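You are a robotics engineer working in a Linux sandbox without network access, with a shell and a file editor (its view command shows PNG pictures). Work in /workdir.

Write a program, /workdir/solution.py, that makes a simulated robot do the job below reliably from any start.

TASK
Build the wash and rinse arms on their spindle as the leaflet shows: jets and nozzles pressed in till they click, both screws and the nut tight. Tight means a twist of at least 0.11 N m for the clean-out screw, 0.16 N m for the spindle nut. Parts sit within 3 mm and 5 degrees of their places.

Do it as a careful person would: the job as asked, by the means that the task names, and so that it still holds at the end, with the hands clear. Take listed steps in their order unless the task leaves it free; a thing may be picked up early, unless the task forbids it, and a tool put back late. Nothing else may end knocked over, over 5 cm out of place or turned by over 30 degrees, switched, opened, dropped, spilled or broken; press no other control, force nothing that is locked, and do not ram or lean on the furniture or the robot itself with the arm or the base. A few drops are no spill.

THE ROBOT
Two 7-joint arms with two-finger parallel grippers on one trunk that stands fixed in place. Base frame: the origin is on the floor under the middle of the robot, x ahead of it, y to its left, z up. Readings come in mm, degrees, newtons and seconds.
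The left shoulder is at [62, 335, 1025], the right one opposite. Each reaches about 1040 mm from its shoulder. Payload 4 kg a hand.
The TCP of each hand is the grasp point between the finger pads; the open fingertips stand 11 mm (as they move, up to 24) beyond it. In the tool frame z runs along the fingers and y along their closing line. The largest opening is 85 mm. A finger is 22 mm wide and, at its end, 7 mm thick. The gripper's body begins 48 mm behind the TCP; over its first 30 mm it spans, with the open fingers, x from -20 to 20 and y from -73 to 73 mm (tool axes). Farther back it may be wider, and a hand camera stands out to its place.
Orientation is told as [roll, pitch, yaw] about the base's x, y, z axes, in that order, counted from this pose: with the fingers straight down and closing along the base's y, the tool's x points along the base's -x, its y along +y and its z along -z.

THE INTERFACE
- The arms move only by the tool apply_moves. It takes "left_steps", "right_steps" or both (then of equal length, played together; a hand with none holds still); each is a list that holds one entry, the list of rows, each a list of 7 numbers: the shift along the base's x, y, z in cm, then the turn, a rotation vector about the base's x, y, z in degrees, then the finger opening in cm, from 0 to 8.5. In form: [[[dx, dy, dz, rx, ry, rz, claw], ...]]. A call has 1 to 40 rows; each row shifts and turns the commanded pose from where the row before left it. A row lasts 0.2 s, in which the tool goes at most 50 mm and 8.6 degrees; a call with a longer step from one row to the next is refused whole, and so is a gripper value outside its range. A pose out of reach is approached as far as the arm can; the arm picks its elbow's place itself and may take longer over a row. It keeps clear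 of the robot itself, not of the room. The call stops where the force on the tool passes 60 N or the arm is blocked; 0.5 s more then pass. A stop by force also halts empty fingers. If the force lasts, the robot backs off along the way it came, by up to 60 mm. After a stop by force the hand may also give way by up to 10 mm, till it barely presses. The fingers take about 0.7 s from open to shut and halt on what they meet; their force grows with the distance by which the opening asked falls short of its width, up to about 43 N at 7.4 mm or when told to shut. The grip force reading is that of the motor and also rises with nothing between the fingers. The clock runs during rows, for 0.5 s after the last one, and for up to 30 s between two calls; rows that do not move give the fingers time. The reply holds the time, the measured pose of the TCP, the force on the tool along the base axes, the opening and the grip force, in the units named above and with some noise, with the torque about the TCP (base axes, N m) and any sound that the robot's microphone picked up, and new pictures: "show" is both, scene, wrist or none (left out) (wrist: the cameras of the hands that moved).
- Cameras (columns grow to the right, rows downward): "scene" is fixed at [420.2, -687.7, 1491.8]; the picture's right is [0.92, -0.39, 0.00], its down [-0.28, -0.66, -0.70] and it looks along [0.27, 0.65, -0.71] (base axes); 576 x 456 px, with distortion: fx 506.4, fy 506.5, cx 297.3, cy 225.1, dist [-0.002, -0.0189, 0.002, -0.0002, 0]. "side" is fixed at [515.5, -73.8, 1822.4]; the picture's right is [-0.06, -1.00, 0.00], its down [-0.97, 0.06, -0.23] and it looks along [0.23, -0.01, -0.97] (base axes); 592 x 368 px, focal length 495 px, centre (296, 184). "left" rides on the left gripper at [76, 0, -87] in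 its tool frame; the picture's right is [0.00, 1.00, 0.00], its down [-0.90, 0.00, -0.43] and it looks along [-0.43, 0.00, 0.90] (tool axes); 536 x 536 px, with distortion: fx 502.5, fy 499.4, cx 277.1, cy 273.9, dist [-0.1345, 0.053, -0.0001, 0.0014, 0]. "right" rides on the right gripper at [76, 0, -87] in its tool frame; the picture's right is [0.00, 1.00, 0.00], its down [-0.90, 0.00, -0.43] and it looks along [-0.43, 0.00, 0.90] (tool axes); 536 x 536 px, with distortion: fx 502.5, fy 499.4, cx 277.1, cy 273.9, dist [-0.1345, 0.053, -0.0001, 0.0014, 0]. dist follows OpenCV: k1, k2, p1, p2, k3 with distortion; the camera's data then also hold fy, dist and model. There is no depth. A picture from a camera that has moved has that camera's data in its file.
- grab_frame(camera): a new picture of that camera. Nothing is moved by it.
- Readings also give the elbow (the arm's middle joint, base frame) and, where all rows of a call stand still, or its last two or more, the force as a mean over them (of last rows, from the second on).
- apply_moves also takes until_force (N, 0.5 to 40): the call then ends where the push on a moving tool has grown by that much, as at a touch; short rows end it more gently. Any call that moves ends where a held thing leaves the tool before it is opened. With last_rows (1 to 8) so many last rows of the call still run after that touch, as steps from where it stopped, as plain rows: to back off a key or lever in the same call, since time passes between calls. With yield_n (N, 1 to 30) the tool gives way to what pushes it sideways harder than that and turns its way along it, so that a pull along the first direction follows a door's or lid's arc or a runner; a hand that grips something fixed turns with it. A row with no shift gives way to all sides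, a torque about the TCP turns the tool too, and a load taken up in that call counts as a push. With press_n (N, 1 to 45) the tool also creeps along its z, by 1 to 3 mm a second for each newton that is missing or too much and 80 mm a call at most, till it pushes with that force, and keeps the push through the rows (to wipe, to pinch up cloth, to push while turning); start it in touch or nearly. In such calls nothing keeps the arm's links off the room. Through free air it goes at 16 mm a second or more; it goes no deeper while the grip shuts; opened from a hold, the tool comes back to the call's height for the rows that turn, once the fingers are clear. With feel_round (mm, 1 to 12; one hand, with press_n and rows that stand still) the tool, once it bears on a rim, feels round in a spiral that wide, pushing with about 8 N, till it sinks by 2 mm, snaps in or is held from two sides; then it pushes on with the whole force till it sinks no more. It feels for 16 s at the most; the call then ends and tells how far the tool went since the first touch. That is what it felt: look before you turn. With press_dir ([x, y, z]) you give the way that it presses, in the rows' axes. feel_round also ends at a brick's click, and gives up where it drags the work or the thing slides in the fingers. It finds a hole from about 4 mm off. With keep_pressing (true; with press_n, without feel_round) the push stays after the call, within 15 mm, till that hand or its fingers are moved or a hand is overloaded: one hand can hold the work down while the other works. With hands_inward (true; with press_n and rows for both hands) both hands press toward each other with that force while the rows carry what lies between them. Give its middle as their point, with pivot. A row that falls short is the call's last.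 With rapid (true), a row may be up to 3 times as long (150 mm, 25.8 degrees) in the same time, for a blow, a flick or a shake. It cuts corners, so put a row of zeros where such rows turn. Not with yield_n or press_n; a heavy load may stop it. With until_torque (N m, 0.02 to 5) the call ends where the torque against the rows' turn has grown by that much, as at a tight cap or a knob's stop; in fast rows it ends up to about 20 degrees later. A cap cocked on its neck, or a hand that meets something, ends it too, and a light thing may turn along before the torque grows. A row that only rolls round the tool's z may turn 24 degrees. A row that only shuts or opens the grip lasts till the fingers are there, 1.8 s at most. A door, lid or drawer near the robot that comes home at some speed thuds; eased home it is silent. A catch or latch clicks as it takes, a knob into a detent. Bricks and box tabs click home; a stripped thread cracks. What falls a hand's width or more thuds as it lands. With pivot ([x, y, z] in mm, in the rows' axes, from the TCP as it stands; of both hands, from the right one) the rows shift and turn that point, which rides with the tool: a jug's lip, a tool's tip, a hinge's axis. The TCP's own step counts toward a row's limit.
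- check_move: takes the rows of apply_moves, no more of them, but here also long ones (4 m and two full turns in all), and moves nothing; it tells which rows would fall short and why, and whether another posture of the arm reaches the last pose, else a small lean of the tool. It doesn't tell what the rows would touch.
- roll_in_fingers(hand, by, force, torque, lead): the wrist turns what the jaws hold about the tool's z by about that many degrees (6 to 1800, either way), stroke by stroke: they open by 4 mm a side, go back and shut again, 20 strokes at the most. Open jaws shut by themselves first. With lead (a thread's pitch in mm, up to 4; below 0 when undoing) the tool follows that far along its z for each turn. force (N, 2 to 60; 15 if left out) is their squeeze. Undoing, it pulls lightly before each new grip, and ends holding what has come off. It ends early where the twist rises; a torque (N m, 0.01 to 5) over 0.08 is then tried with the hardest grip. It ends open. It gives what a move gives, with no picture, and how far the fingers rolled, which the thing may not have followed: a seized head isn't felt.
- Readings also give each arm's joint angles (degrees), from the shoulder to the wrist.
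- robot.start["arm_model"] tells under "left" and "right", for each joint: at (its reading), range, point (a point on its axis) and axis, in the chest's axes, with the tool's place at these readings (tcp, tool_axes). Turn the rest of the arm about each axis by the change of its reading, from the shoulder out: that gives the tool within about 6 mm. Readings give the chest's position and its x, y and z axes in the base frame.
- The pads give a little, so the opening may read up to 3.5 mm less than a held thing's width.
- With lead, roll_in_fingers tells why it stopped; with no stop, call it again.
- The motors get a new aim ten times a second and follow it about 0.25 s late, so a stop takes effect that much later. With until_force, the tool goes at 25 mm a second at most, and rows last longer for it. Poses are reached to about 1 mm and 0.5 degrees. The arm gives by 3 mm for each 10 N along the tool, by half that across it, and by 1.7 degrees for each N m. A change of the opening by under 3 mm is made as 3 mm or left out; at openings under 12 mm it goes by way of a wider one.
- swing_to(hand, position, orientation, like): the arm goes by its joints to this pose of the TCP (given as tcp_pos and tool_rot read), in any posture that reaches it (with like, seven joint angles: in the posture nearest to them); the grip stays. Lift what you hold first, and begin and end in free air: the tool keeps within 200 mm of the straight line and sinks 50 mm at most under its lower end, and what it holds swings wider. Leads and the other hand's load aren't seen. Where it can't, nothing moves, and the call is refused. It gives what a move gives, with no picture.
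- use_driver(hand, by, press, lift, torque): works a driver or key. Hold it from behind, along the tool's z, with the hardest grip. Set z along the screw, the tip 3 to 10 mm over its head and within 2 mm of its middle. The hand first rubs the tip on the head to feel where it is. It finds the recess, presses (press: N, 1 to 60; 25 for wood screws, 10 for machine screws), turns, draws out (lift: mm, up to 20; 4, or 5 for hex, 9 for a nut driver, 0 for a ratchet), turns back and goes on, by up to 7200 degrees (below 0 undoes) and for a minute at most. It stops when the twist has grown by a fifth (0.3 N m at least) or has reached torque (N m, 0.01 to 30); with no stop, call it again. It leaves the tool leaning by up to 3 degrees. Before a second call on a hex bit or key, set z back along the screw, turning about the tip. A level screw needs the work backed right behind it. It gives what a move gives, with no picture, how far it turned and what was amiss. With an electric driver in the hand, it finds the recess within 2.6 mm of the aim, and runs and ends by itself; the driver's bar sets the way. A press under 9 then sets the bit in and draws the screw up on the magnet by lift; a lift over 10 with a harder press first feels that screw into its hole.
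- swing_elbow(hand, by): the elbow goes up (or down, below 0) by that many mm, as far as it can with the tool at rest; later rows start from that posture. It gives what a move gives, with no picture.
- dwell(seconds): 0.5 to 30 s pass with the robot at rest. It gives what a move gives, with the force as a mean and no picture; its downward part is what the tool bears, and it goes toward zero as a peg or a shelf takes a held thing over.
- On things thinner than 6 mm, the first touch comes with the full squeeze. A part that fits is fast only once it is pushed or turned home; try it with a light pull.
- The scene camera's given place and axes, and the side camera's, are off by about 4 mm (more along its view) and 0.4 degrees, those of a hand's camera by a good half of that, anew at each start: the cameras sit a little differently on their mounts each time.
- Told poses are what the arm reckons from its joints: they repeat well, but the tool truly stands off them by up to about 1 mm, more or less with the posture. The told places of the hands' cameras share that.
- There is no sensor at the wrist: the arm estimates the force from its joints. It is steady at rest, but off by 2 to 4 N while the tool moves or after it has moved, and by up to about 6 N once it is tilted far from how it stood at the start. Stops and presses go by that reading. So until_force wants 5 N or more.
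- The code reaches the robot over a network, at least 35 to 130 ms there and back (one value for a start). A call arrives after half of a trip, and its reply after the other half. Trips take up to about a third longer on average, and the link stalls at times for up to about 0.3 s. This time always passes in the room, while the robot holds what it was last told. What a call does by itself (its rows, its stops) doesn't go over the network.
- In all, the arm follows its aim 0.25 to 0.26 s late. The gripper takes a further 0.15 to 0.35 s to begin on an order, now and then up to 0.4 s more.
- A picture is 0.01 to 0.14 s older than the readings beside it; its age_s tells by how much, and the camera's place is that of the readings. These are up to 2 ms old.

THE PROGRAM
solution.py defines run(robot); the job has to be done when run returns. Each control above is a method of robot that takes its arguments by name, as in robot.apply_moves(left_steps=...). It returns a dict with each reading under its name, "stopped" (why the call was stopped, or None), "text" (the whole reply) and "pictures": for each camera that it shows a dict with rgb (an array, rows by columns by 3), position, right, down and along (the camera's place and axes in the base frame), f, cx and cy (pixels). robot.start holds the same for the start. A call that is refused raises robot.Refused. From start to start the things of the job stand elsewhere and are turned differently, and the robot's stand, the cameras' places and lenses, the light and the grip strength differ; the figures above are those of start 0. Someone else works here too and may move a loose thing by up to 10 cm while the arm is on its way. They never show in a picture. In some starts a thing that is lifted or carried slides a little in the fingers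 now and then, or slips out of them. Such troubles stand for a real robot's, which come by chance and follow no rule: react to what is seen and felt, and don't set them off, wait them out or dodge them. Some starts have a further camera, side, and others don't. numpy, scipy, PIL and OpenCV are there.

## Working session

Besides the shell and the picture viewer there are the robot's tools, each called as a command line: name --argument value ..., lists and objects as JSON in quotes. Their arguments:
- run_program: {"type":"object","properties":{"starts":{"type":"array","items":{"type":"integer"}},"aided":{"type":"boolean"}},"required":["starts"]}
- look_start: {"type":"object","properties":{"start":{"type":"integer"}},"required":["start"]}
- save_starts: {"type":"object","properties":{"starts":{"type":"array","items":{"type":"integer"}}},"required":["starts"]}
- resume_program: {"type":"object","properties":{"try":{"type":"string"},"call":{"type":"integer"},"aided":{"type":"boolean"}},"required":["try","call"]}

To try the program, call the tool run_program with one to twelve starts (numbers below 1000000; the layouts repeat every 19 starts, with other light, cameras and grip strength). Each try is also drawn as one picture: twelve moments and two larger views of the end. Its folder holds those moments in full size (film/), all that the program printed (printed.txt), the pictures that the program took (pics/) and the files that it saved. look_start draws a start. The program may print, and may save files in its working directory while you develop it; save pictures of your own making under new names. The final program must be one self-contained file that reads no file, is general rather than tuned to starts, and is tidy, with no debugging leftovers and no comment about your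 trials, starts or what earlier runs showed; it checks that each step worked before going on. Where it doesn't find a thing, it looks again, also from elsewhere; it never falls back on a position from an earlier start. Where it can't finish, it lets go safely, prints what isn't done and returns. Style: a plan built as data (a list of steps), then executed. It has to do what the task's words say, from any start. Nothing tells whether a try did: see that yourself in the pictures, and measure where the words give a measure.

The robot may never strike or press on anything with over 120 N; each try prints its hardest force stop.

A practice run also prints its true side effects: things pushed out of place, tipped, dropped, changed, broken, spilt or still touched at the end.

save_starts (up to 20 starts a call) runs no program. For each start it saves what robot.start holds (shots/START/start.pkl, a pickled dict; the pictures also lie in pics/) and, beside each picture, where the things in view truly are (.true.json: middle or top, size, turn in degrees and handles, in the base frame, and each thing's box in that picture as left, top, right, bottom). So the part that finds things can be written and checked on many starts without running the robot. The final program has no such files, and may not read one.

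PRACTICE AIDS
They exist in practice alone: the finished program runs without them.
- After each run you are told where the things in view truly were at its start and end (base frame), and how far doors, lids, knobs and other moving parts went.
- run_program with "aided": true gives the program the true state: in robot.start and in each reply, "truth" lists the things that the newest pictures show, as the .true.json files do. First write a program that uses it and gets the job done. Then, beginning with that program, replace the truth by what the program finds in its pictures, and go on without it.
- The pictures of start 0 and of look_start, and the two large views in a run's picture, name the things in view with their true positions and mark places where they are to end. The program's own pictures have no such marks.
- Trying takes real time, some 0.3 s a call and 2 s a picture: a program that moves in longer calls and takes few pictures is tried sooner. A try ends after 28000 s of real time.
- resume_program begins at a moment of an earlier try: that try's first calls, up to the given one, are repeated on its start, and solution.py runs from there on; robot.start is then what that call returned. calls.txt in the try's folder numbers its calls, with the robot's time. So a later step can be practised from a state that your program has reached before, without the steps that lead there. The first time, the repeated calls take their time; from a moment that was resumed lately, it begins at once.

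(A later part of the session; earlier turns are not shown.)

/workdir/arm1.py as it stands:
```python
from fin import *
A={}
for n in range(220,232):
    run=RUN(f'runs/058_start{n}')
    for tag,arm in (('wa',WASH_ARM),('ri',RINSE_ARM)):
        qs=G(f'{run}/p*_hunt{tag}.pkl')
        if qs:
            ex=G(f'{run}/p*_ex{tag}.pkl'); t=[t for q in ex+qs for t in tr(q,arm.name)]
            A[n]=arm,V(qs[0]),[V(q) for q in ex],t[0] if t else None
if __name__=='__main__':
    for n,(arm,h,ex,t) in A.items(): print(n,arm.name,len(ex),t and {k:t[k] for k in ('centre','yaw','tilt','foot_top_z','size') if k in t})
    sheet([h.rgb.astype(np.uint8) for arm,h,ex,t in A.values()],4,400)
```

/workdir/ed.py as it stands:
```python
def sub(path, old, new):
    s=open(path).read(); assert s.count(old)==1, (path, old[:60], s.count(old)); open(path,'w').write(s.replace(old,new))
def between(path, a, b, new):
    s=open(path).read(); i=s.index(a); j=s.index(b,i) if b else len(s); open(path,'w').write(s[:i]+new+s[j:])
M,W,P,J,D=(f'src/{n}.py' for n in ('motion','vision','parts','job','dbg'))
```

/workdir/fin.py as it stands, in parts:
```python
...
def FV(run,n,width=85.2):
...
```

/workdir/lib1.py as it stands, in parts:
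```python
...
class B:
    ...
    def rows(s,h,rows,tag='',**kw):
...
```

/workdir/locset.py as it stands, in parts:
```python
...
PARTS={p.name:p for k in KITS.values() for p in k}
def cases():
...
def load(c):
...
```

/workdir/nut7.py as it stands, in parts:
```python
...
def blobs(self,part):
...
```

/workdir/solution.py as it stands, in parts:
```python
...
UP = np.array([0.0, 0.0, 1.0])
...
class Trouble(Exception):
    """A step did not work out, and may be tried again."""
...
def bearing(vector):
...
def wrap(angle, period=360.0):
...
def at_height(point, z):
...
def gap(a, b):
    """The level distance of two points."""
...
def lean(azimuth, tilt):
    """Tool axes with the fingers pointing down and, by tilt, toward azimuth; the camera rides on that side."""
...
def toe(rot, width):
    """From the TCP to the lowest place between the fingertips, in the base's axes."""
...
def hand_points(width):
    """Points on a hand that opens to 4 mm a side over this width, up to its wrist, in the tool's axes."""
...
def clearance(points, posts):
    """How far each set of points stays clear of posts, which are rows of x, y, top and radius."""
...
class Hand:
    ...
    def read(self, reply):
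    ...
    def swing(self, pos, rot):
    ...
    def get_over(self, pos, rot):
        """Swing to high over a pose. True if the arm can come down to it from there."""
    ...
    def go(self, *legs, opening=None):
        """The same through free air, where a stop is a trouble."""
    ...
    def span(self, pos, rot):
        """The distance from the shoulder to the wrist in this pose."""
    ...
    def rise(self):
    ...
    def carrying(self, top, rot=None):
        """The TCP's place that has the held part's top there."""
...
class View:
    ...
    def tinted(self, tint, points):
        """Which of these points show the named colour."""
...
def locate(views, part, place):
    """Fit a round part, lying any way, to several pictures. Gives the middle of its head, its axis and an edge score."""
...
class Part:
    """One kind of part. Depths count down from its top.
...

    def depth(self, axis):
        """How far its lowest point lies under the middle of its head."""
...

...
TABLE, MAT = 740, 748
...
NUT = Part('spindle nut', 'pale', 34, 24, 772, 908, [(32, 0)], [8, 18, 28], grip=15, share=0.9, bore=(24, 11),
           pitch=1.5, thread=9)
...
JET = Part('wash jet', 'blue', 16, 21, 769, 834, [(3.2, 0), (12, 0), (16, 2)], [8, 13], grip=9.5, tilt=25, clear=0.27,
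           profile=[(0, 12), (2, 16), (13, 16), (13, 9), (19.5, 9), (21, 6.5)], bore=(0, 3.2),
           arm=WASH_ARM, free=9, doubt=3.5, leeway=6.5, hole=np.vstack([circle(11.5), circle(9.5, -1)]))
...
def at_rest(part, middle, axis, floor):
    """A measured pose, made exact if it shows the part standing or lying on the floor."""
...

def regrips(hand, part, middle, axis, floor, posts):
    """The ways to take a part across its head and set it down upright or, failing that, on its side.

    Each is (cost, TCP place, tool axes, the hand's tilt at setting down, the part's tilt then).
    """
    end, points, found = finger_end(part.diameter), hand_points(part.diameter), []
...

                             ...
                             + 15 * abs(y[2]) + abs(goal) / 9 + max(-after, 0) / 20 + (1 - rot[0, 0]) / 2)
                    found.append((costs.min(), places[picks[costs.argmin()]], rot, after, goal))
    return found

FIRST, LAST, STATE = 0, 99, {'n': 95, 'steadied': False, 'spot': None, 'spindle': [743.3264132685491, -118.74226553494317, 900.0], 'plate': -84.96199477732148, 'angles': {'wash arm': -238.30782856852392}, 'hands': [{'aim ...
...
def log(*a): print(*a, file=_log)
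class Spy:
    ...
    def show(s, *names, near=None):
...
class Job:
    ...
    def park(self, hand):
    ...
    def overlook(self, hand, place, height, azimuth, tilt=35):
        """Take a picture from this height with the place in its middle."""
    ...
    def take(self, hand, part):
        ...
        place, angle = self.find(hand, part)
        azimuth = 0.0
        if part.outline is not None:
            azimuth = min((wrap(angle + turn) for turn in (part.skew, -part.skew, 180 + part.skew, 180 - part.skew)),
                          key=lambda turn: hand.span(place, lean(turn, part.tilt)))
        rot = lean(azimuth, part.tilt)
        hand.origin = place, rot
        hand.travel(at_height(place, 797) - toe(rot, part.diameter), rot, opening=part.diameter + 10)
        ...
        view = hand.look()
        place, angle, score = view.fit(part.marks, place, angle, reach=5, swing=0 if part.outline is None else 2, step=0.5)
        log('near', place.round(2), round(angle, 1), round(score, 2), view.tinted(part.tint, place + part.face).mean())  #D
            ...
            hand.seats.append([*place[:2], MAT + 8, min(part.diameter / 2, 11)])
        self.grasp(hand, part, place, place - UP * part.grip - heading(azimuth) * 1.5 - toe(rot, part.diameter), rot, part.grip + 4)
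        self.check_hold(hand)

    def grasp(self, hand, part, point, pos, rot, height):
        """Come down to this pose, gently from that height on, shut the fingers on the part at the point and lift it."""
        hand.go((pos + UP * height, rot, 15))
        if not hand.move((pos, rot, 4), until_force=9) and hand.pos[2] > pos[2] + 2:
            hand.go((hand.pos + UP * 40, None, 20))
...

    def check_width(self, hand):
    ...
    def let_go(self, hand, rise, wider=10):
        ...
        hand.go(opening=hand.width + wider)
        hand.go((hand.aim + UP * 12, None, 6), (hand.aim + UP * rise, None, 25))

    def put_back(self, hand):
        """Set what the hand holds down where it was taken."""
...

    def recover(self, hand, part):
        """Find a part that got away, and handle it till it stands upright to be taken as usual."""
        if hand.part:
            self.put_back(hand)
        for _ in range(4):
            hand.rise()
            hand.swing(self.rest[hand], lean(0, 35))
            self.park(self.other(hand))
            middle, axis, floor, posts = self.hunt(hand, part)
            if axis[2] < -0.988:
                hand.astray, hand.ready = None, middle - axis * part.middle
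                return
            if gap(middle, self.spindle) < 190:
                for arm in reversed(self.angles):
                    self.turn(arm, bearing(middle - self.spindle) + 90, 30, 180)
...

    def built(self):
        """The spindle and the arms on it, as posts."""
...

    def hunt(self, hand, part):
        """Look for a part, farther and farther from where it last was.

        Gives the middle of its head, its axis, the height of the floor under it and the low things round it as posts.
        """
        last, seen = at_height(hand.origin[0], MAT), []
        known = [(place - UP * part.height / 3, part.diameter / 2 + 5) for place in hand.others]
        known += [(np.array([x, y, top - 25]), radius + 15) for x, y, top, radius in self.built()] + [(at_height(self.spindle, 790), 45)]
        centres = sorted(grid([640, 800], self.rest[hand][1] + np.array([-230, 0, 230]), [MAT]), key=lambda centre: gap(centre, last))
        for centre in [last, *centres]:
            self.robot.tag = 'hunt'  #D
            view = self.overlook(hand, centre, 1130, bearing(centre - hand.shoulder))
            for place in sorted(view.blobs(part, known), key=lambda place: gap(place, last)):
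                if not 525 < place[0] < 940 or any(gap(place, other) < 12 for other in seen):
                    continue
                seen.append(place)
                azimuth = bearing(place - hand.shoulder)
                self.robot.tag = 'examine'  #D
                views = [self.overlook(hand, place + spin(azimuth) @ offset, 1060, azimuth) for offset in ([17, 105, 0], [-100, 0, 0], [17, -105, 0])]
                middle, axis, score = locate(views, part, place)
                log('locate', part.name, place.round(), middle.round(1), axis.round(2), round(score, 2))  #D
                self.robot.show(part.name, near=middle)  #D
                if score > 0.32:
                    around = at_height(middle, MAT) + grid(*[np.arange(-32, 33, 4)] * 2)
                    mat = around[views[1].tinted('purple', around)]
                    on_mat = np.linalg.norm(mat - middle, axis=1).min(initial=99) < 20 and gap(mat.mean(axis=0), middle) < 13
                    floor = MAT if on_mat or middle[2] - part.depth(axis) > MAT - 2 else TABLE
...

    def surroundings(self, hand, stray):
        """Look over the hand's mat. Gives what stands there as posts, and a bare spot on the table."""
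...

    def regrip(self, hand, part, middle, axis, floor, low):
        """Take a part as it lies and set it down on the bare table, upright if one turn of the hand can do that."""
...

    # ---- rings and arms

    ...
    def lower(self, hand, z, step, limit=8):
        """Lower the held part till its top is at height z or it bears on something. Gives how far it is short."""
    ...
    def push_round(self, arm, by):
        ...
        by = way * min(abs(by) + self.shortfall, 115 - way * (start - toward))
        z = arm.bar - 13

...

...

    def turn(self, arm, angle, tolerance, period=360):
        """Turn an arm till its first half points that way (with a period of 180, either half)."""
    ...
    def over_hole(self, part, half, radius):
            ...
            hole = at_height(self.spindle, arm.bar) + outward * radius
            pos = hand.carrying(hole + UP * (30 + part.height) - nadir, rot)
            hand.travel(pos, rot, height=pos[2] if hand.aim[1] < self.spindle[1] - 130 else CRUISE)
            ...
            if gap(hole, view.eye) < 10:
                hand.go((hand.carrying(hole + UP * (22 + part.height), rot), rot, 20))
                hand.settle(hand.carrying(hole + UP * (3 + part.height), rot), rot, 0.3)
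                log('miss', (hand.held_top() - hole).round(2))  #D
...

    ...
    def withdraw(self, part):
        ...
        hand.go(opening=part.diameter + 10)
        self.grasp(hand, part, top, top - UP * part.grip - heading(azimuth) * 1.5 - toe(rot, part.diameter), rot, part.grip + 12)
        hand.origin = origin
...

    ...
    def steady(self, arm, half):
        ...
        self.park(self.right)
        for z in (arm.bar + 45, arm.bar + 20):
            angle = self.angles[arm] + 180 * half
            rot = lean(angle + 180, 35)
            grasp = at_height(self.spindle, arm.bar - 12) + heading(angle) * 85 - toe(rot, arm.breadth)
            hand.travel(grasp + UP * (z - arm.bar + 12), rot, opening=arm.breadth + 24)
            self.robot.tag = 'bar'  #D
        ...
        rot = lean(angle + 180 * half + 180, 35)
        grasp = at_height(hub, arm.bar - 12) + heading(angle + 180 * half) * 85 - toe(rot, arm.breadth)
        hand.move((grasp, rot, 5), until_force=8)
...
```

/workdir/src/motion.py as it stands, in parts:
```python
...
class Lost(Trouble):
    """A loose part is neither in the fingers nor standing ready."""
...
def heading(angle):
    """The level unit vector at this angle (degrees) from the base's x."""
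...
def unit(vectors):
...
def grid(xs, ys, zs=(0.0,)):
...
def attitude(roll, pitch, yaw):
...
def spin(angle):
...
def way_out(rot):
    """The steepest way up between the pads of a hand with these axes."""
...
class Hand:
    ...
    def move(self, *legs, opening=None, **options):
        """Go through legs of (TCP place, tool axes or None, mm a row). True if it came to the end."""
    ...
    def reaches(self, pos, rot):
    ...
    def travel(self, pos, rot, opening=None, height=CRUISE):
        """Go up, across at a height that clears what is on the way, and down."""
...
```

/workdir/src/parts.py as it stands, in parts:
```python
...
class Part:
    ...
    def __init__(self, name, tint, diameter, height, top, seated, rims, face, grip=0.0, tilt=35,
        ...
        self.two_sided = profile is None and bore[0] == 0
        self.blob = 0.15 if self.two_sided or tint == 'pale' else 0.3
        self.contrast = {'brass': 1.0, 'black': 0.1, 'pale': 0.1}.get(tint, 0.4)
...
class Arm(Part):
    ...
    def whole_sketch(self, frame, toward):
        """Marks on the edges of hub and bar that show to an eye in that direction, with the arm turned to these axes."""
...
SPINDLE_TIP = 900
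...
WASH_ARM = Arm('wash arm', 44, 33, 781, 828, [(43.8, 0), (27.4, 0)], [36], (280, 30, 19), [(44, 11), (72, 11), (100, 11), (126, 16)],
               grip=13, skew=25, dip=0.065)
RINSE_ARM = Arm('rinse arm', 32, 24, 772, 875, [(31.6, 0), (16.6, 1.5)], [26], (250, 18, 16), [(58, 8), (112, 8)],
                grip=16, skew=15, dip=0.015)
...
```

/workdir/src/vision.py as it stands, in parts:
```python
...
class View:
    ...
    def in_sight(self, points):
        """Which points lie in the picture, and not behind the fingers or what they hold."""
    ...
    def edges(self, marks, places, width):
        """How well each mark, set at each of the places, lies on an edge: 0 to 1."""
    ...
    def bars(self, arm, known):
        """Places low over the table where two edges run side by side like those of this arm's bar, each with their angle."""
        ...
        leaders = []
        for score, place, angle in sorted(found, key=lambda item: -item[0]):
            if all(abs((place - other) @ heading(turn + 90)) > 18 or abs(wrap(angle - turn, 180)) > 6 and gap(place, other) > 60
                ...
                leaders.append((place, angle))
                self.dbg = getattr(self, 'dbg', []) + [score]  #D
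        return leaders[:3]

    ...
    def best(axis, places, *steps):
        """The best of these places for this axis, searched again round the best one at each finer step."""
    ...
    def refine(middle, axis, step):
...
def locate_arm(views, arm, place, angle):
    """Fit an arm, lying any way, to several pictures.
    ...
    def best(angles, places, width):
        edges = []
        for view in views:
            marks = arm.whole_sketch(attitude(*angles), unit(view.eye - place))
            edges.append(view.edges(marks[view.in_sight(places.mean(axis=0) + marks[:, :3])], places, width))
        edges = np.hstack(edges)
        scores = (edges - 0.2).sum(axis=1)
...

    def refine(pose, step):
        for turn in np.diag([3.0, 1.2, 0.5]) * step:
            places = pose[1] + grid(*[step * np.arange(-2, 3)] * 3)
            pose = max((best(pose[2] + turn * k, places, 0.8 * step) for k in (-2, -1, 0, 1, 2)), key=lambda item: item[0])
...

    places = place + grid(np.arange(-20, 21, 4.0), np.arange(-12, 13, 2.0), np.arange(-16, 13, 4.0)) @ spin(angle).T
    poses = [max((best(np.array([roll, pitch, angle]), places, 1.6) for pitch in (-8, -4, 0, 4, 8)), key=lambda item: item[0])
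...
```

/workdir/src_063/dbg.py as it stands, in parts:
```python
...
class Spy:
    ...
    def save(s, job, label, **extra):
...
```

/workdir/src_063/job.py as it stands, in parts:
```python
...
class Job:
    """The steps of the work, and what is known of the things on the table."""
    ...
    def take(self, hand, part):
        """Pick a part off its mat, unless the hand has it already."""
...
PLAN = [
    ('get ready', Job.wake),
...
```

```bash
cd /workdir && cat > arm4.py <<'EOF'
from arm1 import *
import time,sys
vs=[FV('052_start406',k) for k in (98,101,105)]
A[406]=WASH_ARM,vs[0],vs,dict(centre=[735,247,770],yaw=-98,tilt=90)
for n,(arm,h,ex,t) in list(A.items())[int(sys.argv[1])::2]:
    other=RINSE_ARM if arm is WASH_ARM else WASH_ARM
    cands=h.bars(arm,[])[:2]+[(np.array([*t['centre'][:2],769.])+heading(t['yaw'])*45,t['yaw'])]
    for p,a in cands:
        out=[]
        for model in (arm,other):
            t0=time.time(); s,m,ang,q=locate_arm(ex,model,p,a)
            out.append(f"{model.name[:4]} s{s:.0f} q{q:.2f} err{((m-t['centre'])@spin(t['yaw'])).round().astype(int).tolist()} {ang.round().astype(int).tolist()} {time.time()-t0:.0f}s")
        print(n,t['tilt'],round(t['yaw']),'|',' | '.join(out),flush=True)
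EOF
(python arm4.py 0 > v/a0.txt &  python arm4.py 1 > v/a1.txt; wait); cat v/a0.txt v/a1.txt | sort -s -k1,1n
```

```text
220 0 -81 | wash s23 q0.07 err[-147, -51, -12] [89, 0, 103] 5s | rins s89 q0.34 err[-136, -51, -5] [8, 0, 104] 5s
220 0 -81 | wash s24 q0.02 err[62, -1, -3] [181, -1, 99] 6s | rins s19 q0.02 err[87, -9, 0] [94, 0, 99] 6s
220 0 -81 | wash s54 q0.06 err[10, -1, -1] [179, 0, -81] 6s | rins s25 q0.04 err[34, -8, 0] [266, 1, -81] 6s
222 0 -77 | wash s151 q0.30 err[0, 1, -1] [-1, 0, 104] 7s | rins s46 q0.07 err[2, -6, 2] [184, 0, 104] 6s
222 0 -77 | wash s43 q0.05 err[-62, -45, -11] [254, 0, 93] 5s | rins s127 q0.33 err[-70, -48, -4] [0, 0, 93] 5s
222 0 -77 | wash s34 q0.03 err[28, 1, 0] [0, -1, -77] 7s | rins s6 q0.02 err[30, 0, -4] [175, 10, -75] 7s
224 90 -91 | rins s173 q0.47 err[1, 1, 0] [267, 2, 89] 7s | wash s45 q0.05 err[13, 3, -11] [267, 4, 89] 7s
224 90 -91 | rins s57 q0.13 err[3, 104, 0] [185, 1, 92] 6s | wash s127 q0.38 err[0, 110, 1] [0, 0, 92] 6s
224 90 -91 | rins s126 q0.19 err[9, 1, 0] [274, -4, -91] 6s | wash s44 q0.04 err[17, 2, -4] [92, -3, -91] 6s
226 0 -109 | wash s35 q0.06 err[10, -75, -12] [94, 2, 72] 6s | rins s126 q0.35 err[1, -74, -6] [1, 1, 72] 5s
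226 0 -109 | wash s159 q0.31 err[-1, 0, -1] [0, 0, 71] 7s | rins s54 q0.04 err[1, -3, 5] [159, 1, 71] 7s
226 0 -109 | wash s51 q0.04 err[27, 0, -1] [-1, -1, -109] 7s | rins s19 q0.02 err[25, -4, -8] [268, -1, -109] 7s
229 10 -78 | wash s56 q0.10 err[-127, -32, -15] [253, -1, 98] 6s | rins s118 q0.42 err[-111, -37, -8] [0, 0, 98] 5s
229 10 -78 | wash s172 q0.36 err[-1, 1, -2] [-11, 0, 102] 7s | rins s69 q0.11 err[0, -5, -1] [170, 1, 102] 6s
229 10 -78 | wash s60 q0.05 err[27, 1, -2] [10, 0, -78] 7s | rins s34 q0.04 err[22, -6, -2] [100, 0, -78] 7s
231 8 -83 | wash s37 q0.03 err[-120, -26, -20] [97, 0, 89] 6s | rins s109 q0.28 err[-109, -27, -14] [3, 0, 89] 5s
231 8 -83 | wash s161 q0.32 err[-1, 0, 0] [6, -5, 97] 7s | rins s41 q0.06 err[4, -7, 0] [196, -5, 97] 6s
231 8 -83 | wash s50 q0.04 err[27, 0, -3] [-5, 4, -83] 6s | rins s34 q0.03 err[30, -5, -17] [112, 4, -83] 6sTraceback (most recent call last):
  File "/workdir/arm4.py", line 11, in <module>
    t0=time.time(); s,m,ang,q=locate_arm(ex,model,p,a)
                              ~~~~~~~~~~^^^^^^^^^^^^^^
  File "<string>", line 527, in locate_arm
  File "<string>", line 520, in refine
  File "<string>", line 520, in <genexpr>
  File "<string>", line 512, in best
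  File "<string>", line 354, in edges
  File "<string>", line 325, in sample
cv2.error: OpenCV(4.12.0) /io/opencv/modules/imgproc/src/imgwarp.cpp:1703: error: (-215:Assertion failed) !_map1.empty() in function 'remap'
```

```bash
cd /workdir && python - <<'EOF'
from ed import *
sub(W,'''        edges = []
        for view in views:
            marks = arm.whole_sketch(attitude(*angles), unit(view.eye - place))
            edges.append(view.edges(marks[view.in_sight(places.mean(axis=0) + marks[:, :3])], places, width))
''','''        middle, edges = places.mean(axis=0), []
        for view in views:
            marks = arm.whole_sketch(attitude(*angles), unit(view.eye - middle))
            edges.append(view.edges(marks, places, width)[:, view.in_sight(middle + marks[:, :3])])
''')
sub(W,'''    def refine(pose, step):
        for turn''','''    def refine(pose, step):
        pose = best(pose[2], pose[1] + np.outer(step * np.arange(-90, 91), attitude(*pose[2])[:, 0]), 0.8 * step)
        for turn''')
sub(W,"grid(np.arange(-20, 21, 4.0), np.arange(-12, 13, 2.0), np.arange(-16, 13, 4.0))","grid(np.arange(-12, 13, 4.0), np.arange(-12, 13, 2.0), np.arange(-16, 13, 4.0))")
sub(W,"return leaders[:3]","return leaders[:2]")
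sub('arm4.py',"for model in (arm,other):","for model in (arm,):")
sub('arm4.py',"h.bars(arm,[])[:2]","h.bars(arm,[])")
EOF
(python arm4.py 0 > v/a0.txt &  python arm4.py 1 > v/a1.txt; wait); cat v/a0.txt v/a1.txt | sort -s -k1,1n
```

```text
220 0 -81 | wash s33 q0.08 err[-154, -55, -11] [102, 0, 104] 6s
220 0 -81 | wash s150 q0.35 err[1, 0, -2] [0, 0, 99] 6s
220 0 -81 | wash s150 q0.35 err[1, 0, -1] [0, 0, -81] 6s
221 174 -53 | wash s40 q0.08 err[-187, 52, -10] [96, 0, 117] 7s
221 174 -53 | wash s115 q0.26 err[0, 1, 0] [176, -5, 127] 6s
221 174 -53 | wash s114 q0.26 err[-1, 1, 0] [184, 5, -53] 6s
222 0 -77 | wash s152 q0.30 err[0, 0, 0] [0, 0, 104] 6s
222 0 -77 | wash s39 q0.06 err[-85, -41, -11] [254, 0, 93] 6s
222 0 -77 | wash s152 q0.31 err[0, 1, -1] [1, 0, -76] 7s
223 31 -108 | wash s40 q0.07 err[13, -60, -23] [94, 1, 75] 6s
223 31 -108 | wash s89 q0.17 err[-1, -2, -3] [335, -3, 72] 6s
223 31 -108 | wash s90 q0.19 err[-1, -2, -3] [26, 3, -108] 6s
224 90 -91 | rins s173 q0.47 err[1, 1, 1] [267, 2, 89] 6s
224 90 -91 | rins s57 q0.13 err[2, 104, -1] [186, 1, 92] 6s
224 90 -91 | rins s183 q0.48 err[1, 0, 1] [91, -4, -91] 6s
225 8 -69 | wash s23 q0.25 err[-284, 61, -20] [96, -1, 92] 6s
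225 8 -69 | wash s154 q0.33 err[1, 0, -1] [6, -5, 111] 7s
225 8 -69 | wash s153 q0.32 err[0, 0, -1] [-6, 5, -69] 8s
226 0 -109 | wash s36 q0.04 err[16, -75, -13] [96, 1, 72] 7s
226 0 -109 | wash s160 q0.32 err[-1, 0, -1] [1, 0, 71] 7s
226 0 -109 | wash s160 q0.32 err[-1, 0, -1] [0, 0, -109] 7s
227 0 -117 | rins s188 q0.48 err[0, 0, -1] [0, 0, 63] 6s
227 0 -117 | rins s55 q0.09 err[0, 67, 3] [187, 1, 63] 7s
227 0 -117 | rins s188 q0.48 err[0, 0, -1] [1, 0, -117] 8s
229 10 -78 | wash s47 q0.09 err[-127, -32, -14] [254, -1, 98] 10s
229 10 -78 | wash s174 q0.35 err[-2, 1, -1] [-11, 0, 102] 7s
229 10 -78 | wash s174 q0.35 err[-2, 1, -1] [11, 0, -78] 7s
230 10 -92 | wash s46 q0.07 err[-122, -41, -15] [252, 0, 87] 7s
230 10 -92 | wash s145 q0.30 err[0, 0, -2] [-10, 3, 88] 7s
230 10 -92 | wash s142 q0.29 err[1, -1, -2] [10, -4, -92] 9s
231 8 -83 | wash s45 q0.04 err[-125, -26, -20] [98, 0, 89] 9s
231 8 -83 | wash s162 q0.33 err[-1, 0, 0] [6, -5, 97] 7s
231 8 -83 | wash s162 q0.33 err[-1, 0, -1] [-7, 5, -83] 7s
406 90 -98 | wash s108 q0.20 err[-2, -32, -21] [83, -4, 78] 7s
406 90 -98 | wash s114 q0.22 err[0, 0, -3] [270, -1, 81] 7s
406 90 -98 | wash s121 q0.24 err[0, 0, -1] [91, 3, -98] 7s
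```

```bash
cd /workdir && cat > edit2.py <<'EOF'
from ed import *
between(J, "    def recover(self, hand, part):", "    def built(self):", '''    def recover(self, hand, part):
        """Find a part that got away, and handle it till it is upright: on the table, or an arm in the hand."""
        if hand.part:
            self.put_back(hand)
        for _ in range(4):
            hand.rise()
            hand.swing(self.rest[hand], lean(0, 35))
            self.park(self.other(hand))
            if self.right_arm(hand, part) if isinstance(part, Arm) else self.right_round_part(hand, part):
                hand.astray, self.tried = None, []
                return
        raise Trouble(f'the {part.name} does not stand up')

''')
between(J, "    def hunt(self, hand, part):", "    def surroundings(", '''    def hunt(self, hand, part):
        """Look for a part, farther and farther from where it last was. Yields each likely place, an angle and three pictures of it."""
        last, seen = at_height(hand.origin[0], MAT), []
        known = [(place - UP * part.height / 3, part.diameter / 2 + 5) for place in hand.others]
        known += [(np.array([x, y, top - 25]), radius + 15) for x, y, top, radius in self.built()] + [(at_height(self.spindle, 790), 45)]
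        centres = sorted(grid([640, 800], self.rest[hand][1] + np.array([-230, 0, 230]), [MAT]), key=lambda centre: gap(centre, last))
        for centre in [last, *centres]:
            self.robot.tag = 'hunt'  #D
            view = self.overlook(hand, centre, 1130, bearing(centre - hand.shoulder))
            likely = view.bars(part, known) if isinstance(part, Arm) else view.blobs(part, known)
            for place, angle in sorted(likely, key=lambda item: gap(item[0], last)):
                if 525 < place[0] < 940 and all(gap(place, other) > 12 for other in seen):
                    seen.append(place)
                    azimuth = bearing(place - hand.shoulder)
                    self.robot.tag = 'examine'  #D
                    yield place, angle, [self.overlook(hand, place + spin(azimuth) @ offset, 1060, azimuth)
                                         for offset in ([17, 105, 0], [-100, 0, 0], [17, -105, 0])]
        raise Trouble(f'the {part.name} is not to be found')

    def make_way(self, place):
        """Turn the arms on the spindle away from a place near it."""
        if gap(place, self.spindle) < 190:
            for arm in reversed(self.angles):
                self.turn(arm, bearing(place - self.spindle) + 90, 30, 180)

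''')
between(J, "    def regrip(self, hand, part, middle, axis, floor, low):", "    # ---- rings and arms", '''    def seize(self, hand, ways):
        """Lift a part in the first of these ways that is in reach and has not failed before, and give that way.

        A way begins with the shape between the fingers, a point of it, the TCP's place and the tool's axes.
        """
        for way in ways:
            shape, point, pos, rot = way[:4]
            mark = pos - rot[:, 2] * 100
            if all(gap(mark, other) > 12 for other in self.tried) and hand.get_over(pos, rot):
                self.tried.append(mark)
                hand.go((pos + way_out(rot) * 60, rot, 35), opening=shape.diameter + 10)
                log('hold', ((point - pos) @ rot).round(1))  #D
                self.grasp(hand, shape, point, pos, rot, 30)
                self.robot.tag = 'regrip'; self.robot.grab_frame(camera=hand.side); self.robot.show(shape.name, near=point)  #D
                hand.rise()
                return way
        self.tried = []
        raise Trouble(f'the {hand.astray.name} lies where the fingers cannot take it')

    def set_down(self, hand, place, rots, posts, load=np.zeros((0, 3))):
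        """Set the held point down at a place, with the first of these tool axes that keeps hand and load clear of the posts."""
        points = np.vstack([hand_points(hand.part.diameter), hand.hold + load])
        for rot in rots:
            pos = hand.carrying(place, rot)
            if clearance(pos + points @ rot.T, posts) > 8 and hand.get_over(pos, rot):
                hand.origin, self.tried = (place, rot), []
                hand.go((pos + UP * 12, rot, 30))
                self.check_width(hand)
                short = self.lower(hand, place[2] - 4, 1.5, limit=5)  #D
                log('set down', rot.round(2).tolist(), short)  #D
                self.robot.tag = 'down'; self.robot.grab_frame(camera=hand.side); self.robot.show(hand.part.name, near=place)  #D
                return self.let_go(hand, 30)  #D
                self.lower(hand, place[2] - 4, 1.5, limit=5)
                return self.let_go(hand, 30)
        raise Trouble(f'the hand finds no way to set the {hand.part.name} down')

    def right_round_part(self, hand, part):
        """True if a round part stands upright. If not, take it and set it on the bare table, upright if one turn of the hand can do that."""
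        for place, _, views in self.hunt(hand, part):
            middle, axis, shows = locate(views, part, place)
            log('locate', part.name, place.round(), middle.round(1), axis.round(2), round(shows, 2))  #D
            self.robot.show(part.name, near=middle)  #D
            if shows > 0.14:
                break
        around = at_height(middle, MAT) + grid(*[np.arange(-32, 33, 4)] * 2)
        mat = around[views[1].tinted('purple', around)]
        on_mat = np.linalg.norm(mat - middle, axis=1).min(initial=99) < 20 and gap(mat.mean(axis=0), middle) < 13
        floor = MAT if on_mat or middle[2] - part.depth(axis) > MAT - 2 else TABLE
        middle, axis = at_rest(part, middle, axis, floor)
        hand.origin = middle, hand.rot
        if axis[2] < -0.988:
            hand.ready = middle - axis * part.middle
            return True
        self.make_way(middle)
        posts, spot = self.surroundings(hand, middle)
        posts = np.array(posts + [[*point, 3] for point in mat if floor == TABLE])
        ways = regrips(hand, part, middle, axis, floor, posts)
        if abs(axis[2]) < 0.1:      # a lying part can be taken end to end as well, like a disc on its edge
            ways += regrips(hand, part.stand_in(part.height, 4), middle + axis * (part.height / 2 - part.middle), np.cross(UP, axis), floor, posts, 4)
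        ways.sort(key=lambda way: way[-1])
        log('ways', len(ways), spot, [(round(w[-1], 1), w[0].diameter, round(bearing(w[3][:, 2])), round(np.degrees(np.arccos(-w[3][2, 2])) * np.sign(w[3][2, 0])), round(w[4]), w[5]) for w in ways[:5]])  #D
        shape, *_, tilt, goal, _ = self.seize(hand, ways[:60])
        turns = (0, 30, -30, 60, -60, 90, -90) + (120, -120, 150, -150, 180) * (goal == 0)
        self.set_down(hand, spot + UP * shape.depth(lean(0, goal)[:, 2]), [lean(turn + 180 * (goal < 0), tilt) for turn in turns], posts)
        return False

    def right_arm(self, hand, arm):
        """Take an arm by its hub. True if it is upright; if not, set it on the bare table, rolled so far that it tips toward its foot."""
        for place, angle, views in self.hunt(hand, arm):
            _, middle, (roll, pitch, yaw), shows = locate_arm(views, arm, place, angle)
            log('locate', arm.name, place.round(), middle.round(1), np.round([roll, pitch, yaw]), round(shows, 2))  #D
            self.robot.show(arm.name)  #D
            if shows > 0.14 and middle[2] - arm.depth(attitude(roll, pitch, yaw)[:, 2]) > TABLE - 5:
                break
        hand.origin, side = (middle, hand.rot), 90 * round(wrap(roll) / 90)
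        flat = attitude(roll - side, pitch, yaw)
        self.make_way(middle)
        if side == 0:
            self.seize(hand, hub_grips(hand, arm, middle, flat, (arm.skew, 0), (arm.tilt,)))
            return True
        posts, spot = self.surroundings(hand, middle)
        shape = arm.stand_in(arm.height, arm.diameter) if abs(side) == 90 else arm.stand_in(arm.diameter, arm.height)
        _, top, pos, rot = self.seize(hand, hub_grips(hand, shape, middle, flat, (0,), (20, 35)))
        hand.hold, grip = hand.hold + (middle - top) @ rot, flat.T @ rot
        rolled = -np.sign(side) * (60 if abs(side) == 90 else 66)
        rots = sorted((attitude(rolled, 0, turn) @ grip for turn in range(0, 360, 15)), key=lambda rot: -rot[0, 2])
        bar = grid(np.linspace(-1, 1, 21), [-1, 1], [-1, 1]) * arm.box / 2 @ attitude(side, 0, 0).T @ grip
        self.set_down(hand, spot + UP * arm.depth(attitude(side + rolled, 0, 0)[:, 2]), rots, np.array(posts), bar)
        return False

''')
sub(J, '''        azimuth = 0.0
        if part.outline is not None:
            azimuth = min((wrap(angle + turn) for turn in (part.skew, -part.skew, 180 + part.skew, 180 - part.skew)),
                          key=lambda turn: hand.span(place, lean(turn, part.tilt)))
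        rot = lean(azimuth, part.tilt)
''', '''        rot = lean(0, part.tilt)
        if isinstance(part, Arm):
            rot = hub_grips(hand, part, place - UP * part.middle, spin(angle), (part.skew,), (part.tilt,))[0][3]
''')
sub(J, "swing=0 if part.outline is None else 2, step=0.5)", "swing=2 * isinstance(part, Arm), step=0.5)")
sub(J, "self.grasp(hand, part, place, place - UP * part.grip - heading(azimuth) * 1.5 - toe(rot, part.diameter), rot, part.grip + 4)",
       "self.grasp(hand, part, place, part.grip_place(place, rot), rot, part.grip + 4)")
sub(J, "self.grasp(hand, part, top, top - UP * part.grip - heading(azimuth) * 1.5 - toe(rot, part.diameter), rot, part.grip + 12)",
       "self.grasp(hand, part, top, part.grip_place(top, rot), rot, part.grip + 12)")
sub(J, "        hand.go((pos + UP * height, rot, 15))\n", "        hand.go((pos + way_out(rot) * height, rot, 15))\n")
sub(J, "        hand.go((hand.aim + UP * 12, None, 6), (hand.aim + UP * rise, None, 25))\n",
       "        hand.go((hand.aim + way_out(hand.aim_rot) * 12, None, 6), (hand.aim + way_out(hand.aim_rot) * rise, None, 25))\n")
sub(J, "        if part.outline is not None:\n            self.angles[part] =", "        if isinstance(part, Arm):\n            self.angles[part] =")
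# the bars' true heights
sub(J, "z = arm.bar - 13", "z = arm.bar - 12")
sub(J, "hole + UP * (30 + part.height) - nadir", "hole + UP * (32 + part.height) - nadir")
sub(J, "hole + UP * (22 + part.height)", "hole + UP * (24 + part.height)")
sub(J, "hole + UP * (3 + part.height)", "hole + UP * (5 + part.height)")
sub(J, '''        for z in (arm.bar + 45, arm.bar + 20):''', '''        for height in (57, 32):''')
sub(J, "grasp + UP * (z - arm.bar + 12)", "grasp + UP * height")
sub(J, "at_height(self.spindle, arm.bar - 12) + heading", "at_height(self.spindle, arm.bar - 11) + heading")
sub(J, "at_height(hub, arm.bar - 12)", "at_height(hub, arm.bar - 11)")
sub(P, '''    def depth(self, axis):''', '''    def stand_in(self, diameter, height):
        """A plain cylinder that stands for it in a grip of another kind."""
        return Part(self.name, self.tint, diameter, height, 0, 0, [(diameter, 0)], [0], grip=11)

    def grip_place(self, top, rot, up=UP):
        """Where the TCP takes it with these tool axes, if its top is there and faces that way."""
        return top - up * self.grip - np.cross(up, rot[:, 1]) * -1.5 - toe(rot, self.diameter)

    def depth(self, axis):''')
sub(P, "np.cross(up, rot[:, 1]) * -1.5", "unit(rot[:, 0] - up * (rot[:, 0] @ up)) * 1.5")
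sub(P, '''def regrips(hand, part, middle, axis, floor, posts):
    """The ways to take a part across its head and set it down upright or, failing that, on its side.

    Each is (cost, TCP place, tool axes, the hand's tilt at setting down, the part's tilt then).
''', '''def hub_grips(hand, shape, middle, frame, skews, tilts):
    """The ways to take a hub from above the bar, which runs along this frame's x: (shape, its top, TCP place, tool axes), nearest first."""
    top = middle + frame[:, 2] * shape.height / 2
    rots = [frame @ lean(end + side * skew, tilt) for skew in skews for tilt in tilts for end in (0, 180) for side in (1, -1)]
    return sorted(((shape, top, shape.grip_place(top, rot, frame[:, 2]), rot) for rot in rots), key=lambda way: hand.span(*way[2:]))


def regrips(hand, part, middle, axis, floor, posts, extra=0):
    """The ways to take a round part across its head and set it down upright or, failing that, on its side.

    Each is (part, middle, TCP place, tool axes, the hand's tilt at setting down, the part's tilt then, cost).
''')
sub(P, "found.append((costs.min(), places[picks[costs.argmin()]], rot, after, goal))", "found.append((part, middle, places[picks[costs.argmin()]], rot, after, goal, costs.min() + extra))")
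sub(J, "opening=shape.diameter + 10)", "opening=shape.diameter + 8)")
sub(W, '''        for score, place, angle in sorted(found''', '''        for _, place, angle in sorted(found''')
sub(W, "                self.dbg = getattr(self, 'dbg', []) + [score]  #D\n", "")
EOF
python edit2.py && python build.py dev && python - <<'EOF'
import re
s=open('/workdir/solution.py').read(); exec(s.split('# ---- development only')[0])
print(WASH_ARM.bar,RINSE_ARM.bar,WASH_ARM.outline.shape,WASH_ARM.two_sided,NUT.blob)
for az in (0,40,-100):
    rot=lean(az,25); print(JET.grip_place(np.zeros(3),rot), -UP*JET.grip-heading(az)*1.5-toe(rot,16))
EOF
cat > nut8.py <<'EOF'
from nut7 import *
for n,v,p in H:
    bs=[b for b,_ in v.blobs(NUT,[]) if 525<b[0]<940]
    print(n,'true',[round(gap(b,p),1) for b in bs if gap(b,p)<15],'false',sum(gap(b,p)>=15 for b in bs))
EOF
python nut8.py; cat locset.py
```

```text
821.0 871.0 (136, 6) True 0.15
[-1.95989389  0.         17.51446305] [-1.95989389 -0.         17.51446305]
[-1.50136582 -1.25979551 17.51446305] [-1.50136582 -1.25979551 17.51446305]
[ 0.340332    1.9301187  17.51446305] [ 0.340332    1.9301187  17.51446305]
225 true [1.5] false 7
229 true [5.1] false 8
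230 true [2.9] false 7
231 true [5.0] false 6
226 true [1.0] false 5
409 true [8.0] false 2
409 true [7.5] false 1
409 true [2.7] false 6
from vt import *
import re
PARTS={p.name:p for k in KITS.values() for p in k}
def cases():
    out=[]
    for run in sorted({os.path.dirname(f) for f in glob.glob('runs/*/p*_examine.pkl')}):
        if '061' in run or not glob.glob(f'{run}/state*.json'): continue
        fs=sorted(glob.glob(f'{run}/p*_examine.pkl'),key=lambda f:int(os.path.basename(f)[1:].split('_')[0]))
        n=0; locs=[]
        for l in open(f'{run}/log.txt'):
            m=re.match(r' (\d+) [lr] ',l)
            if m: n=int(m[1])
            m=re.match(r'locate ([a-z\- ]+) \[([^\]]*)\]',l)
            if m: locs.append((n,m[1],np.array(m[2].split(),float)))
        for n,name,place in locs:
            tri=[f for f in fs if int(os.path.basename(f)[1:].split('_')[0])<=n+1][-3:]
            if len(tri)==3: out.append((run,name,place,tri))
    return out
def load(c):
    run,name,place,tri=c; RUN(run); qs=[L(f) for f in tri]
    ts=[t for q in qs for t in tr(q,name) if gap(t['centre'],place)<22]
    return PARTS[name],place,[V(q) for q in qs],ts[0] if ts else None
if __name__=='__main__':
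    cs=cases(); print(len(cs))
    import collections
    k=collections.Counter()
    for c in cs:
        try: p,pl,vs,t=load(c)
        except Exception as e: print(c[0],e); continue
        k[p.name,t is not None]+=1
    print(k)
```

```bash
cd /workdir && python - <<'EOF'
from ed import *
sub(P,"self.blob = 0.15 if self.two_sided or tint == 'pale' else 0.3","self.blob = 0.15 if self.two_sided else 0.2 if tint == 'pale' else 0.3")
EOF
python nut8.py; cat > blobtest.py <<'EOF'
from locset import *
old={}; exec(''.join(open(f'src_063/{n}.py').read() for n in ('motion','vision','parts')),old)
new={r[0]:r[1:] for f in glob.glob('v/loc_new?.pkl') for r in pickle.load(open(f,'rb'))}
num=lambda f:int(os.path.basename(f)[1:].split('_')[0])
miss=0; tot=0; no=nn=0
for i,c in enumerate(cases()):
    if i not in new or new[i][5]<0.14: continue
    run,name,place,tri=c; RUN(run)
    hs=[f for f in glob.glob(f'{run}/p*_hunt.pkl') if num(f)<num(tri[0])]
    if not hs: continue
    q=L(max(hs,key=num)); v=V(q); vo=old['View'](q,hand_of(q)); p=PARTS[name]
    po=next(x for k in old['KITS'].values() for x in k if x.name==name)
    a=[b for b in vo.blobs(po,[]) if 525<b[0]<940]; b=[b for b,_ in v.blobs(p,[]) if 525<b[0]<940]
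    da,db=(min([gap(x,place) for x in s]+[99]) for s in (a,b)); tot+=1; no+=len(a); nn+=len(b)
    if db>5 or len(b)>len(a)+1: print(run,name,round(da,1),round(db,1),len(a),len(b),flush=True)
print(tot,no,nn)
EOF
python blobtest.py
```

```text
225 true [1.5] false 6
229 true [5.1] false 7
230 true [2.9] false 7
231 true [5.0] false 6
226 true [1.0] false 5
409 true [8.0] false 2
409 true [7.5] false 1
409 true [2.7] false 6
runs/030_start301 spindle nut 0.5 1.9 2 6
runs/042_start307 clean-out screw 0.2 0.2 1 3
runs/045_start300 bearing bush 0.3 0.3 2 4
runs/048_start336 bearing bush 0.3 0.3 2 4
72 301 311
```

```bash
cd /workdir && cat > src/e15.py <<'EOF'
def drop(robot, job, part, rng):
    hand = job.left
    job.take(hand, part)
    mode = rng.choice(['travel', 'roll', 'roll'] if isinstance(part, Arm) else ['travel'])
    k = int(rng.choice([1, 2, 3, 3, 4, 4, 5]))
    if mode == 'roll':
        bar = heading(bearing(hand.rot[:, 0]))
        bar = bar * np.sign(bar[1]) * rng.choice([-1, -1, 1])
        rot = Rotation.from_rotvec(bar * rng.uniform(45, 70), degrees=True).as_matrix() @ hand.rot
        if not hand.reaches(hand.pos, rot): rot = Rotation.from_rotvec(-bar * np.sign(bar[1]) * 60, degrees=True).as_matrix() @ hand.rot
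        hand.move((hand.aim + UP * 40, None, 20), (hand.aim + UP * 45 + [-30, 0, 0], rot, 20))
        hand.part = None
        hand.move((hand.aim - hand.rot[:, 2] * 60, None, 15), opening=hand.width + 6)
    else:
        azimuth = bearing(job.spindle - hand.shoulder); rot = lean(azimuth, part.tilt)
        real = hand.play
        def play(rows, **o):
            st = hand.steps(rows[:k + 3])
            for r in st['left_steps'][0][k:]: r[6] = part.diameter / 10 + 0.5
            hand.part = None; hand.opening = part.diameter + 5
            hand.read(robot.apply_moves(**st)); hand.aim, hand.aim_rot = hand.pos, hand.rot
            raise Trouble('dropped')
        hand.play = play
        try: hand.travel(hand.carrying(at_height(job.spindle, SPINDLE_TIP + 12 + part.height), rot), rot)
        except Trouble: pass
        hand.play = real
    log('DROPPED', part.name, mode, k)
    Lost(hand, part, 'dropped')

def experiment(robot, job):
    rng = np.random.default_rng(int(abs(robot.start['left_tcp_pos'][0] * 10 + robot.start['right_tcp_pos'][1] * 77)))
    steps = [PLAN[k] for k in (0, 1, 2, 3, 4, 5, 6, 7, 18, 19, 20, 21, 28, 29, 30, 31, 32)]
    first = STATE.get('step', 0) if STATE else 0
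    for k, (name, action, *arguments) in enumerate(steps):
        if k < first: continue
        log(f'=== {k} {name} call {robot.n}')
        try:
            part = NUT if action is Job.set_nut else arguments[0] if action is Job.stack else None
            if part in (WASH_ARM, RINSE_ARM, NUT) and not (STATE and k == first and job.left.astray):
                drop(robot, job, part, rng)
            robot.save(job, f'{k:02d}', step=k)
            carry_out(job, action, arguments)
        except (Trouble, Failure, robot.Refused) as t:
            print('stopped at', k, name, t); log('STOPPED', t); return
    print('done')
EOF
python build.py exp e15
```

```text
(no output)
```

run_program --starts '[220,221,222,223]' --aided true

```text
start 220: the program ran to its end; ended at 1061 s after 640 calls; force stops 0; side effects: none; picture: runs/063_start220/film.png
truly, at the start (base frame, mm): spindle stand middle [742.0, -119.0, 820.0], turned -85.0 degrees; thrust washer middle [599.0, 332.0, 752.0], turned -73.0 degrees; bearing bush middle [616.0, 276.0, 765.0], turned -73.0 degrees; wash arm middle [779.0, 269.0, 764.0], turned -73.0 degrees; arm spacer middle [631.0, 225.0, 759.0], turned -73.0 degrees; rinse arm middle [708.0, 248.0, 760.0], turned -73.0 degrees; top washer middle [647.0, 173.0, 752.0], turned -73.0 degrees; clean-out screw middle [790.0, -420.0, 765.0], turned -90.0 degrees; clean-out screw middle [725.0, -420.0, 765.0], turned -90.0 degrees; wash jet middle [790.0, -265.0, 759.0], turned -90.0 degrees; wash jet middle [790.0, -315.0, 759.0], turned -90.0 degrees; wash jet middle [790.0, -365.0, 759.0], turned -90.0 degrees; wash jet middle [725.0, -265.0, 759.0], turned -90.0 degrees; wash jet middle [725.0, -315.0, 759.0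], turned -90.0 degrees; wash jet middle [725.0, -365.0, 759.0], turned -90.0 degrees; rinse nozzle middle [660.0, -265.0, 758.0], turned -90.0 degrees
truly, at the end (base frame, mm): spindle stand middle [742.0, -119.0, 820.0], turned -85.0 degrees; thrust washer middle [742.0, -119.0, 790.0], turned -108.0 degrees; bearing bush middle [742.0, -119.0, 812.0], turned -106.0 degrees; wash arm middle [741.0, -119.0, 811.0], turned 1.0 degrees; arm spacer middle [742.0, -118.0, 840.0], turned -105.0 degrees; rinse arm middle [744.0, 48.0, 758.0], turned -123.0 degrees; top washer middle [644.0, 177.0, 752.0], turned -80.0 degrees; clean-out screw middle [790.0, -420.0, 765.0], turned -90.0 degrees; clean-out screw middle [725.0, -420.0, 765.0], turned -90.0 degrees; wash jet middle [790.0, -265.0, 759.0], turned -90.0 degrees; wash jet middle [790.0, -315.0, 759.0], turned -90.0 degrees; wash jet middle [790.0, -365.0, 759.0], turned -90.0 degrees; wash jet middle [725.0, -265.0, 759.0], turned -90.0 degrees; wash jet middle [725.0, -315.0, 759.0], turned -90.0 degrees; wash jet middle [725.0, -365.0, 759.0], turned -90.0 degrees; rinse nozzle middle [660.0, -265.0, 758.0], turned -90.0 degrees
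stopped at 10 slide the rinse arm down the spindle the rinse arm does not stand up

start 221: the program ran to its end; ended at 1308 s after 809 calls; force stops 0; side effects: none; picture: runs/063_start221/film.png
truly, at the start (base frame, mm): spindle stand middle [715.0, -54.0, 820.0], turned -117.0 degrees; thrust washer middle [658.0, 340.0, 752.0], turned -86.0 degrees; bearing bush middle [662.0, 282.0, 765.0], turned -86.0 degrees; wash arm middle [820.0, 240.0, 764.0], turned -86.0 degrees; arm spacer middle [666.0, 228.0, 759.0], turned -86.0 degrees; rinse arm middle [746.0, 234.0, 760.0], turned -86.0 degrees; top washer middle [671.0, 174.0, 752.0], turned -86.0 degrees; clean-out screw middle [790.0, -420.0, 765.0], turned -90.0 degrees; clean-out screw middle [725.0, -420.0, 765.0], turned -90.0 degrees; wash jet middle [790.0, -265.0, 759.0], turned -90.0 degrees; wash jet middle [790.0, -315.0, 759.0], turned -90.0 degrees; wash jet middle [790.0, -365.0, 759.0], turned -90.0 degrees; wash jet middle [725.0, -265.0, 759.0], turned -90.0 degrees; wash jet middle [725.0, -315.0, 759.0], turned -90.0 degrees; wash jet middle [725.0, -365.0, 759.0], turned -90.0 degrees; rinse nozzle middle [660.0, -265.0, 758.0], turned -90.0 degrees
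truly, at the end (base frame, mm): spindle stand middle [715.0, -54.0, 820.0], turned -117.0 degrees; thrust washer middle [715.0, -55.0, 790.0], turned -116.0 degrees; bearing bush middle [715.0, -54.0, 812.0], turned -116.0 degrees; wash arm middle [715.0, -54.0, 811.0], turned -6.0 degrees; arm spacer middle [715.0, -54.0, 840.0], turned -116.0 degrees; rinse arm middle [715.0, -55.0, 863.0], turned 26.0 degrees; top washer middle [715.0, -54.0, 879.0], turned -116.0 degrees; clean-out screw middle [790.0, -420.0, 765.0], turned -90.0 degrees; clean-out screw middle [725.0, -420.0, 765.0], turned -90.0 degrees; wash jet middle [790.0, -265.0, 759.0], turned -90.0 degrees; wash jet middle [790.0, -315.0, 759.0], turned -90.0 degrees; wash jet middle [790.0, -365.0, 759.0], turned -90.0 degrees; wash jet middle [725.0, -265.0, 759.0], turned -90.0 degrees; wash jet middle [725.0, -315.0, 759.0], turned -90.0 degrees; wash jet middle [725.0, -365.0, 759.0], turned -90.0 degrees; rinse nozzle middle [660.0, -265.0, 758.0], turned -90.0 degrees
stopped at 15 set the spindle nut on the spindle nut is not to be found

start 222: the program ran to its end; ended at 719 s after 425 calls; force stops 0; side effects: none; picture: runs/063_start222/film.png
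truly, at the start (base frame, mm): spindle stand middle [748.0, -90.0, 820.0], turned -81.0 degrees; thrust washer middle [618.0, 363.0, 752.0], turned -88.0 degrees; bearing bush middle [620.0, 305.0, 765.0], turned -88.0 degrees; wash arm middle [775.0, 257.0, 764.0], turned -88.0 degrees; arm spacer middle [621.0, 251.0, 759.0], turned -88.0 degrees; rinse arm middle [701.0, 254.0, 760.0], turned -88.0 degrees; top washer middle [623.0, 197.0, 752.0], turned -88.0 degrees; clean-out screw middle [790.0, -420.0, 765.0], turned -90.0 degrees; clean-out screw middle [725.0, -420.0, 765.0], turned -90.0 degrees; wash jet middle [790.0, -265.0, 759.0], turned -90.0 degrees; wash jet middle [790.0, -315.0, 759.0], turned -90.0 degrees; wash jet middle [790.0, -365.0, 759.0], turned -90.0 degrees; wash jet middle [725.0, -265.0, 759.0], turned -90.0 degrees; wash jet middle [725.0, -315.0, 759.0], turned -90.0 degrees; wash jet middle [725.0, -365.0, 759.0], turned -90.0 degrees; rinse nozzle middle [660.0, -265.0, 758.0], turned -90.0 degrees
truly, at the end (base frame, mm): spindle stand middle [748.0, -90.0, 820.0], turned -81.0 degrees; thrust washer middle [748.0, -90.0, 790.0], turned -119.0 degrees; bearing bush middle [748.0, -91.0, 812.0], turned -119.0 degrees; wash arm middle [749.0, -91.0, 811.0], turned -57.0 degrees; arm spacer middle [748.0, -91.0, 840.0], turned -119.0 degrees; rinse arm middle [748.0, -91.0, 863.0], turned 23.0 degrees; top washer middle [748.0, -90.0, 879.0], turned -120.0 degrees; clean-out screw middle [790.0, -420.0, 765.0], turned -90.0 degrees; clean-out screw middle [725.0, -420.0, 765.0], turned -90.0 degrees; wash jet middle [790.0, -265.0, 759.0], turned -90.0 degrees; wash jet middle [790.0, -315.0, 759.0], turned -90.0 degrees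; wash jet middle [790.0, -365.0, 759.0], turned -90.0 degrees; wash jet middle [725.0, -265.0, 759.0], turned -90.0 degrees; wash jet middle [725.0, -315.0, 759.0], turned -90.0 degrees; wash jet middle [725.0, -365.0, 759.0], turned -90.0 degrees; rinse nozzle middle [660.0, -265.0, 758.0], turned -90.0 degrees
done

start 223: the program ran to its end; ended at 1840 s after 981 calls; force stops 0; side effects: none; picture: runs/063_start223/film.png
truly, at the start (base frame, mm): spindle stand middle [734.0, -98.0, 820.0], turned -74.0 degrees; thrust washer middle [695.0, 390.0, 752.0], turned -105.0 degrees; bearing bush middle [680.0, 334.0, 765.0], turned -105.0 degrees; wash arm middle [814.0, 242.0, 764.0], turned -105.0 degrees; arm spacer middle [666.0, 282.0, 759.0], turned -105.0 degrees; rinse arm middle [743.0, 261.0, 760.0], turned -105.0 degrees; top washer middle [652.0, 230.0, 752.0], turned -105.0 degrees; clean-out screw middle [786.0, -428.0, 765.0], turned -93.0 degrees; clean-out screw middle [721.0, -424.0, 765.0], turned -93.0 degrees; wash jet middle [795.0, -273.0, 759.0], turned -93.0 degrees; wash jet middle [792.0, -323.0, 759.0], turned -93.0 degrees; wash jet middle [789.0, -373.0, 759.0], turned -93.0 degrees; wash jet middle [730.0, -269.0, 759.0], turned -93.0 degrees; wash jet middle [727.0, -319.0, 759.0], turned -93.0 degrees; wash jet middle [724.0, -369.0, 759.0], turned -93.0 degrees; rinse nozzle middle [665.0, -266.0, 758.0], turned -93.0 degrees
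truly, at the end (base frame, mm): spindle stand middle [734.0, -98.0, 820.0], turned -74.0 degrees; thrust washer middle [735.0, -98.0, 790.0], turned -138.0 degrees; bearing bush middle [735.0, -98.0, 812.0], turned -135.0 degrees; wash arm middle [735.0, -99.0, 811.0], turned 172.0 degrees; arm spacer middle [734.0, -98.0, 840.0], turned -138.0 degrees; rinse arm middle [582.0, 250.0, 752.0], turned -110.0 degrees; top washer middle [651.0, 230.0, 752.0], turned -105.0 degrees; clean-out screw middle [786.0, -428.0, 765.0], turned -93.0 degrees; clean-out screw middle [721.0, -424.0, 765.0], turned -93.0 degrees; wash jet middle [795.0, -273.0, 759.0], turned -93.0 degrees; wash jet middle [792.0, -323.0, 759.0], turned -93.0 degrees; wash jet middle [789.0, -373.0, 759.0], turned -93.0 degrees; wash jet middle [730.0, -269.0, 759.0], turned -93.0 degrees; wash jet middle [727.0, -319.0, 759.0], turned -93.0 degrees; wash jet middle [724.0, -369.0, 759.0], turned -93.0 degrees; rinse nozzle middle [665.0, -266.0, 758.0], turned -93.0 degrees
stopped at 10 slide the rinse arm down the spindle the rinse arm does not stand up
```

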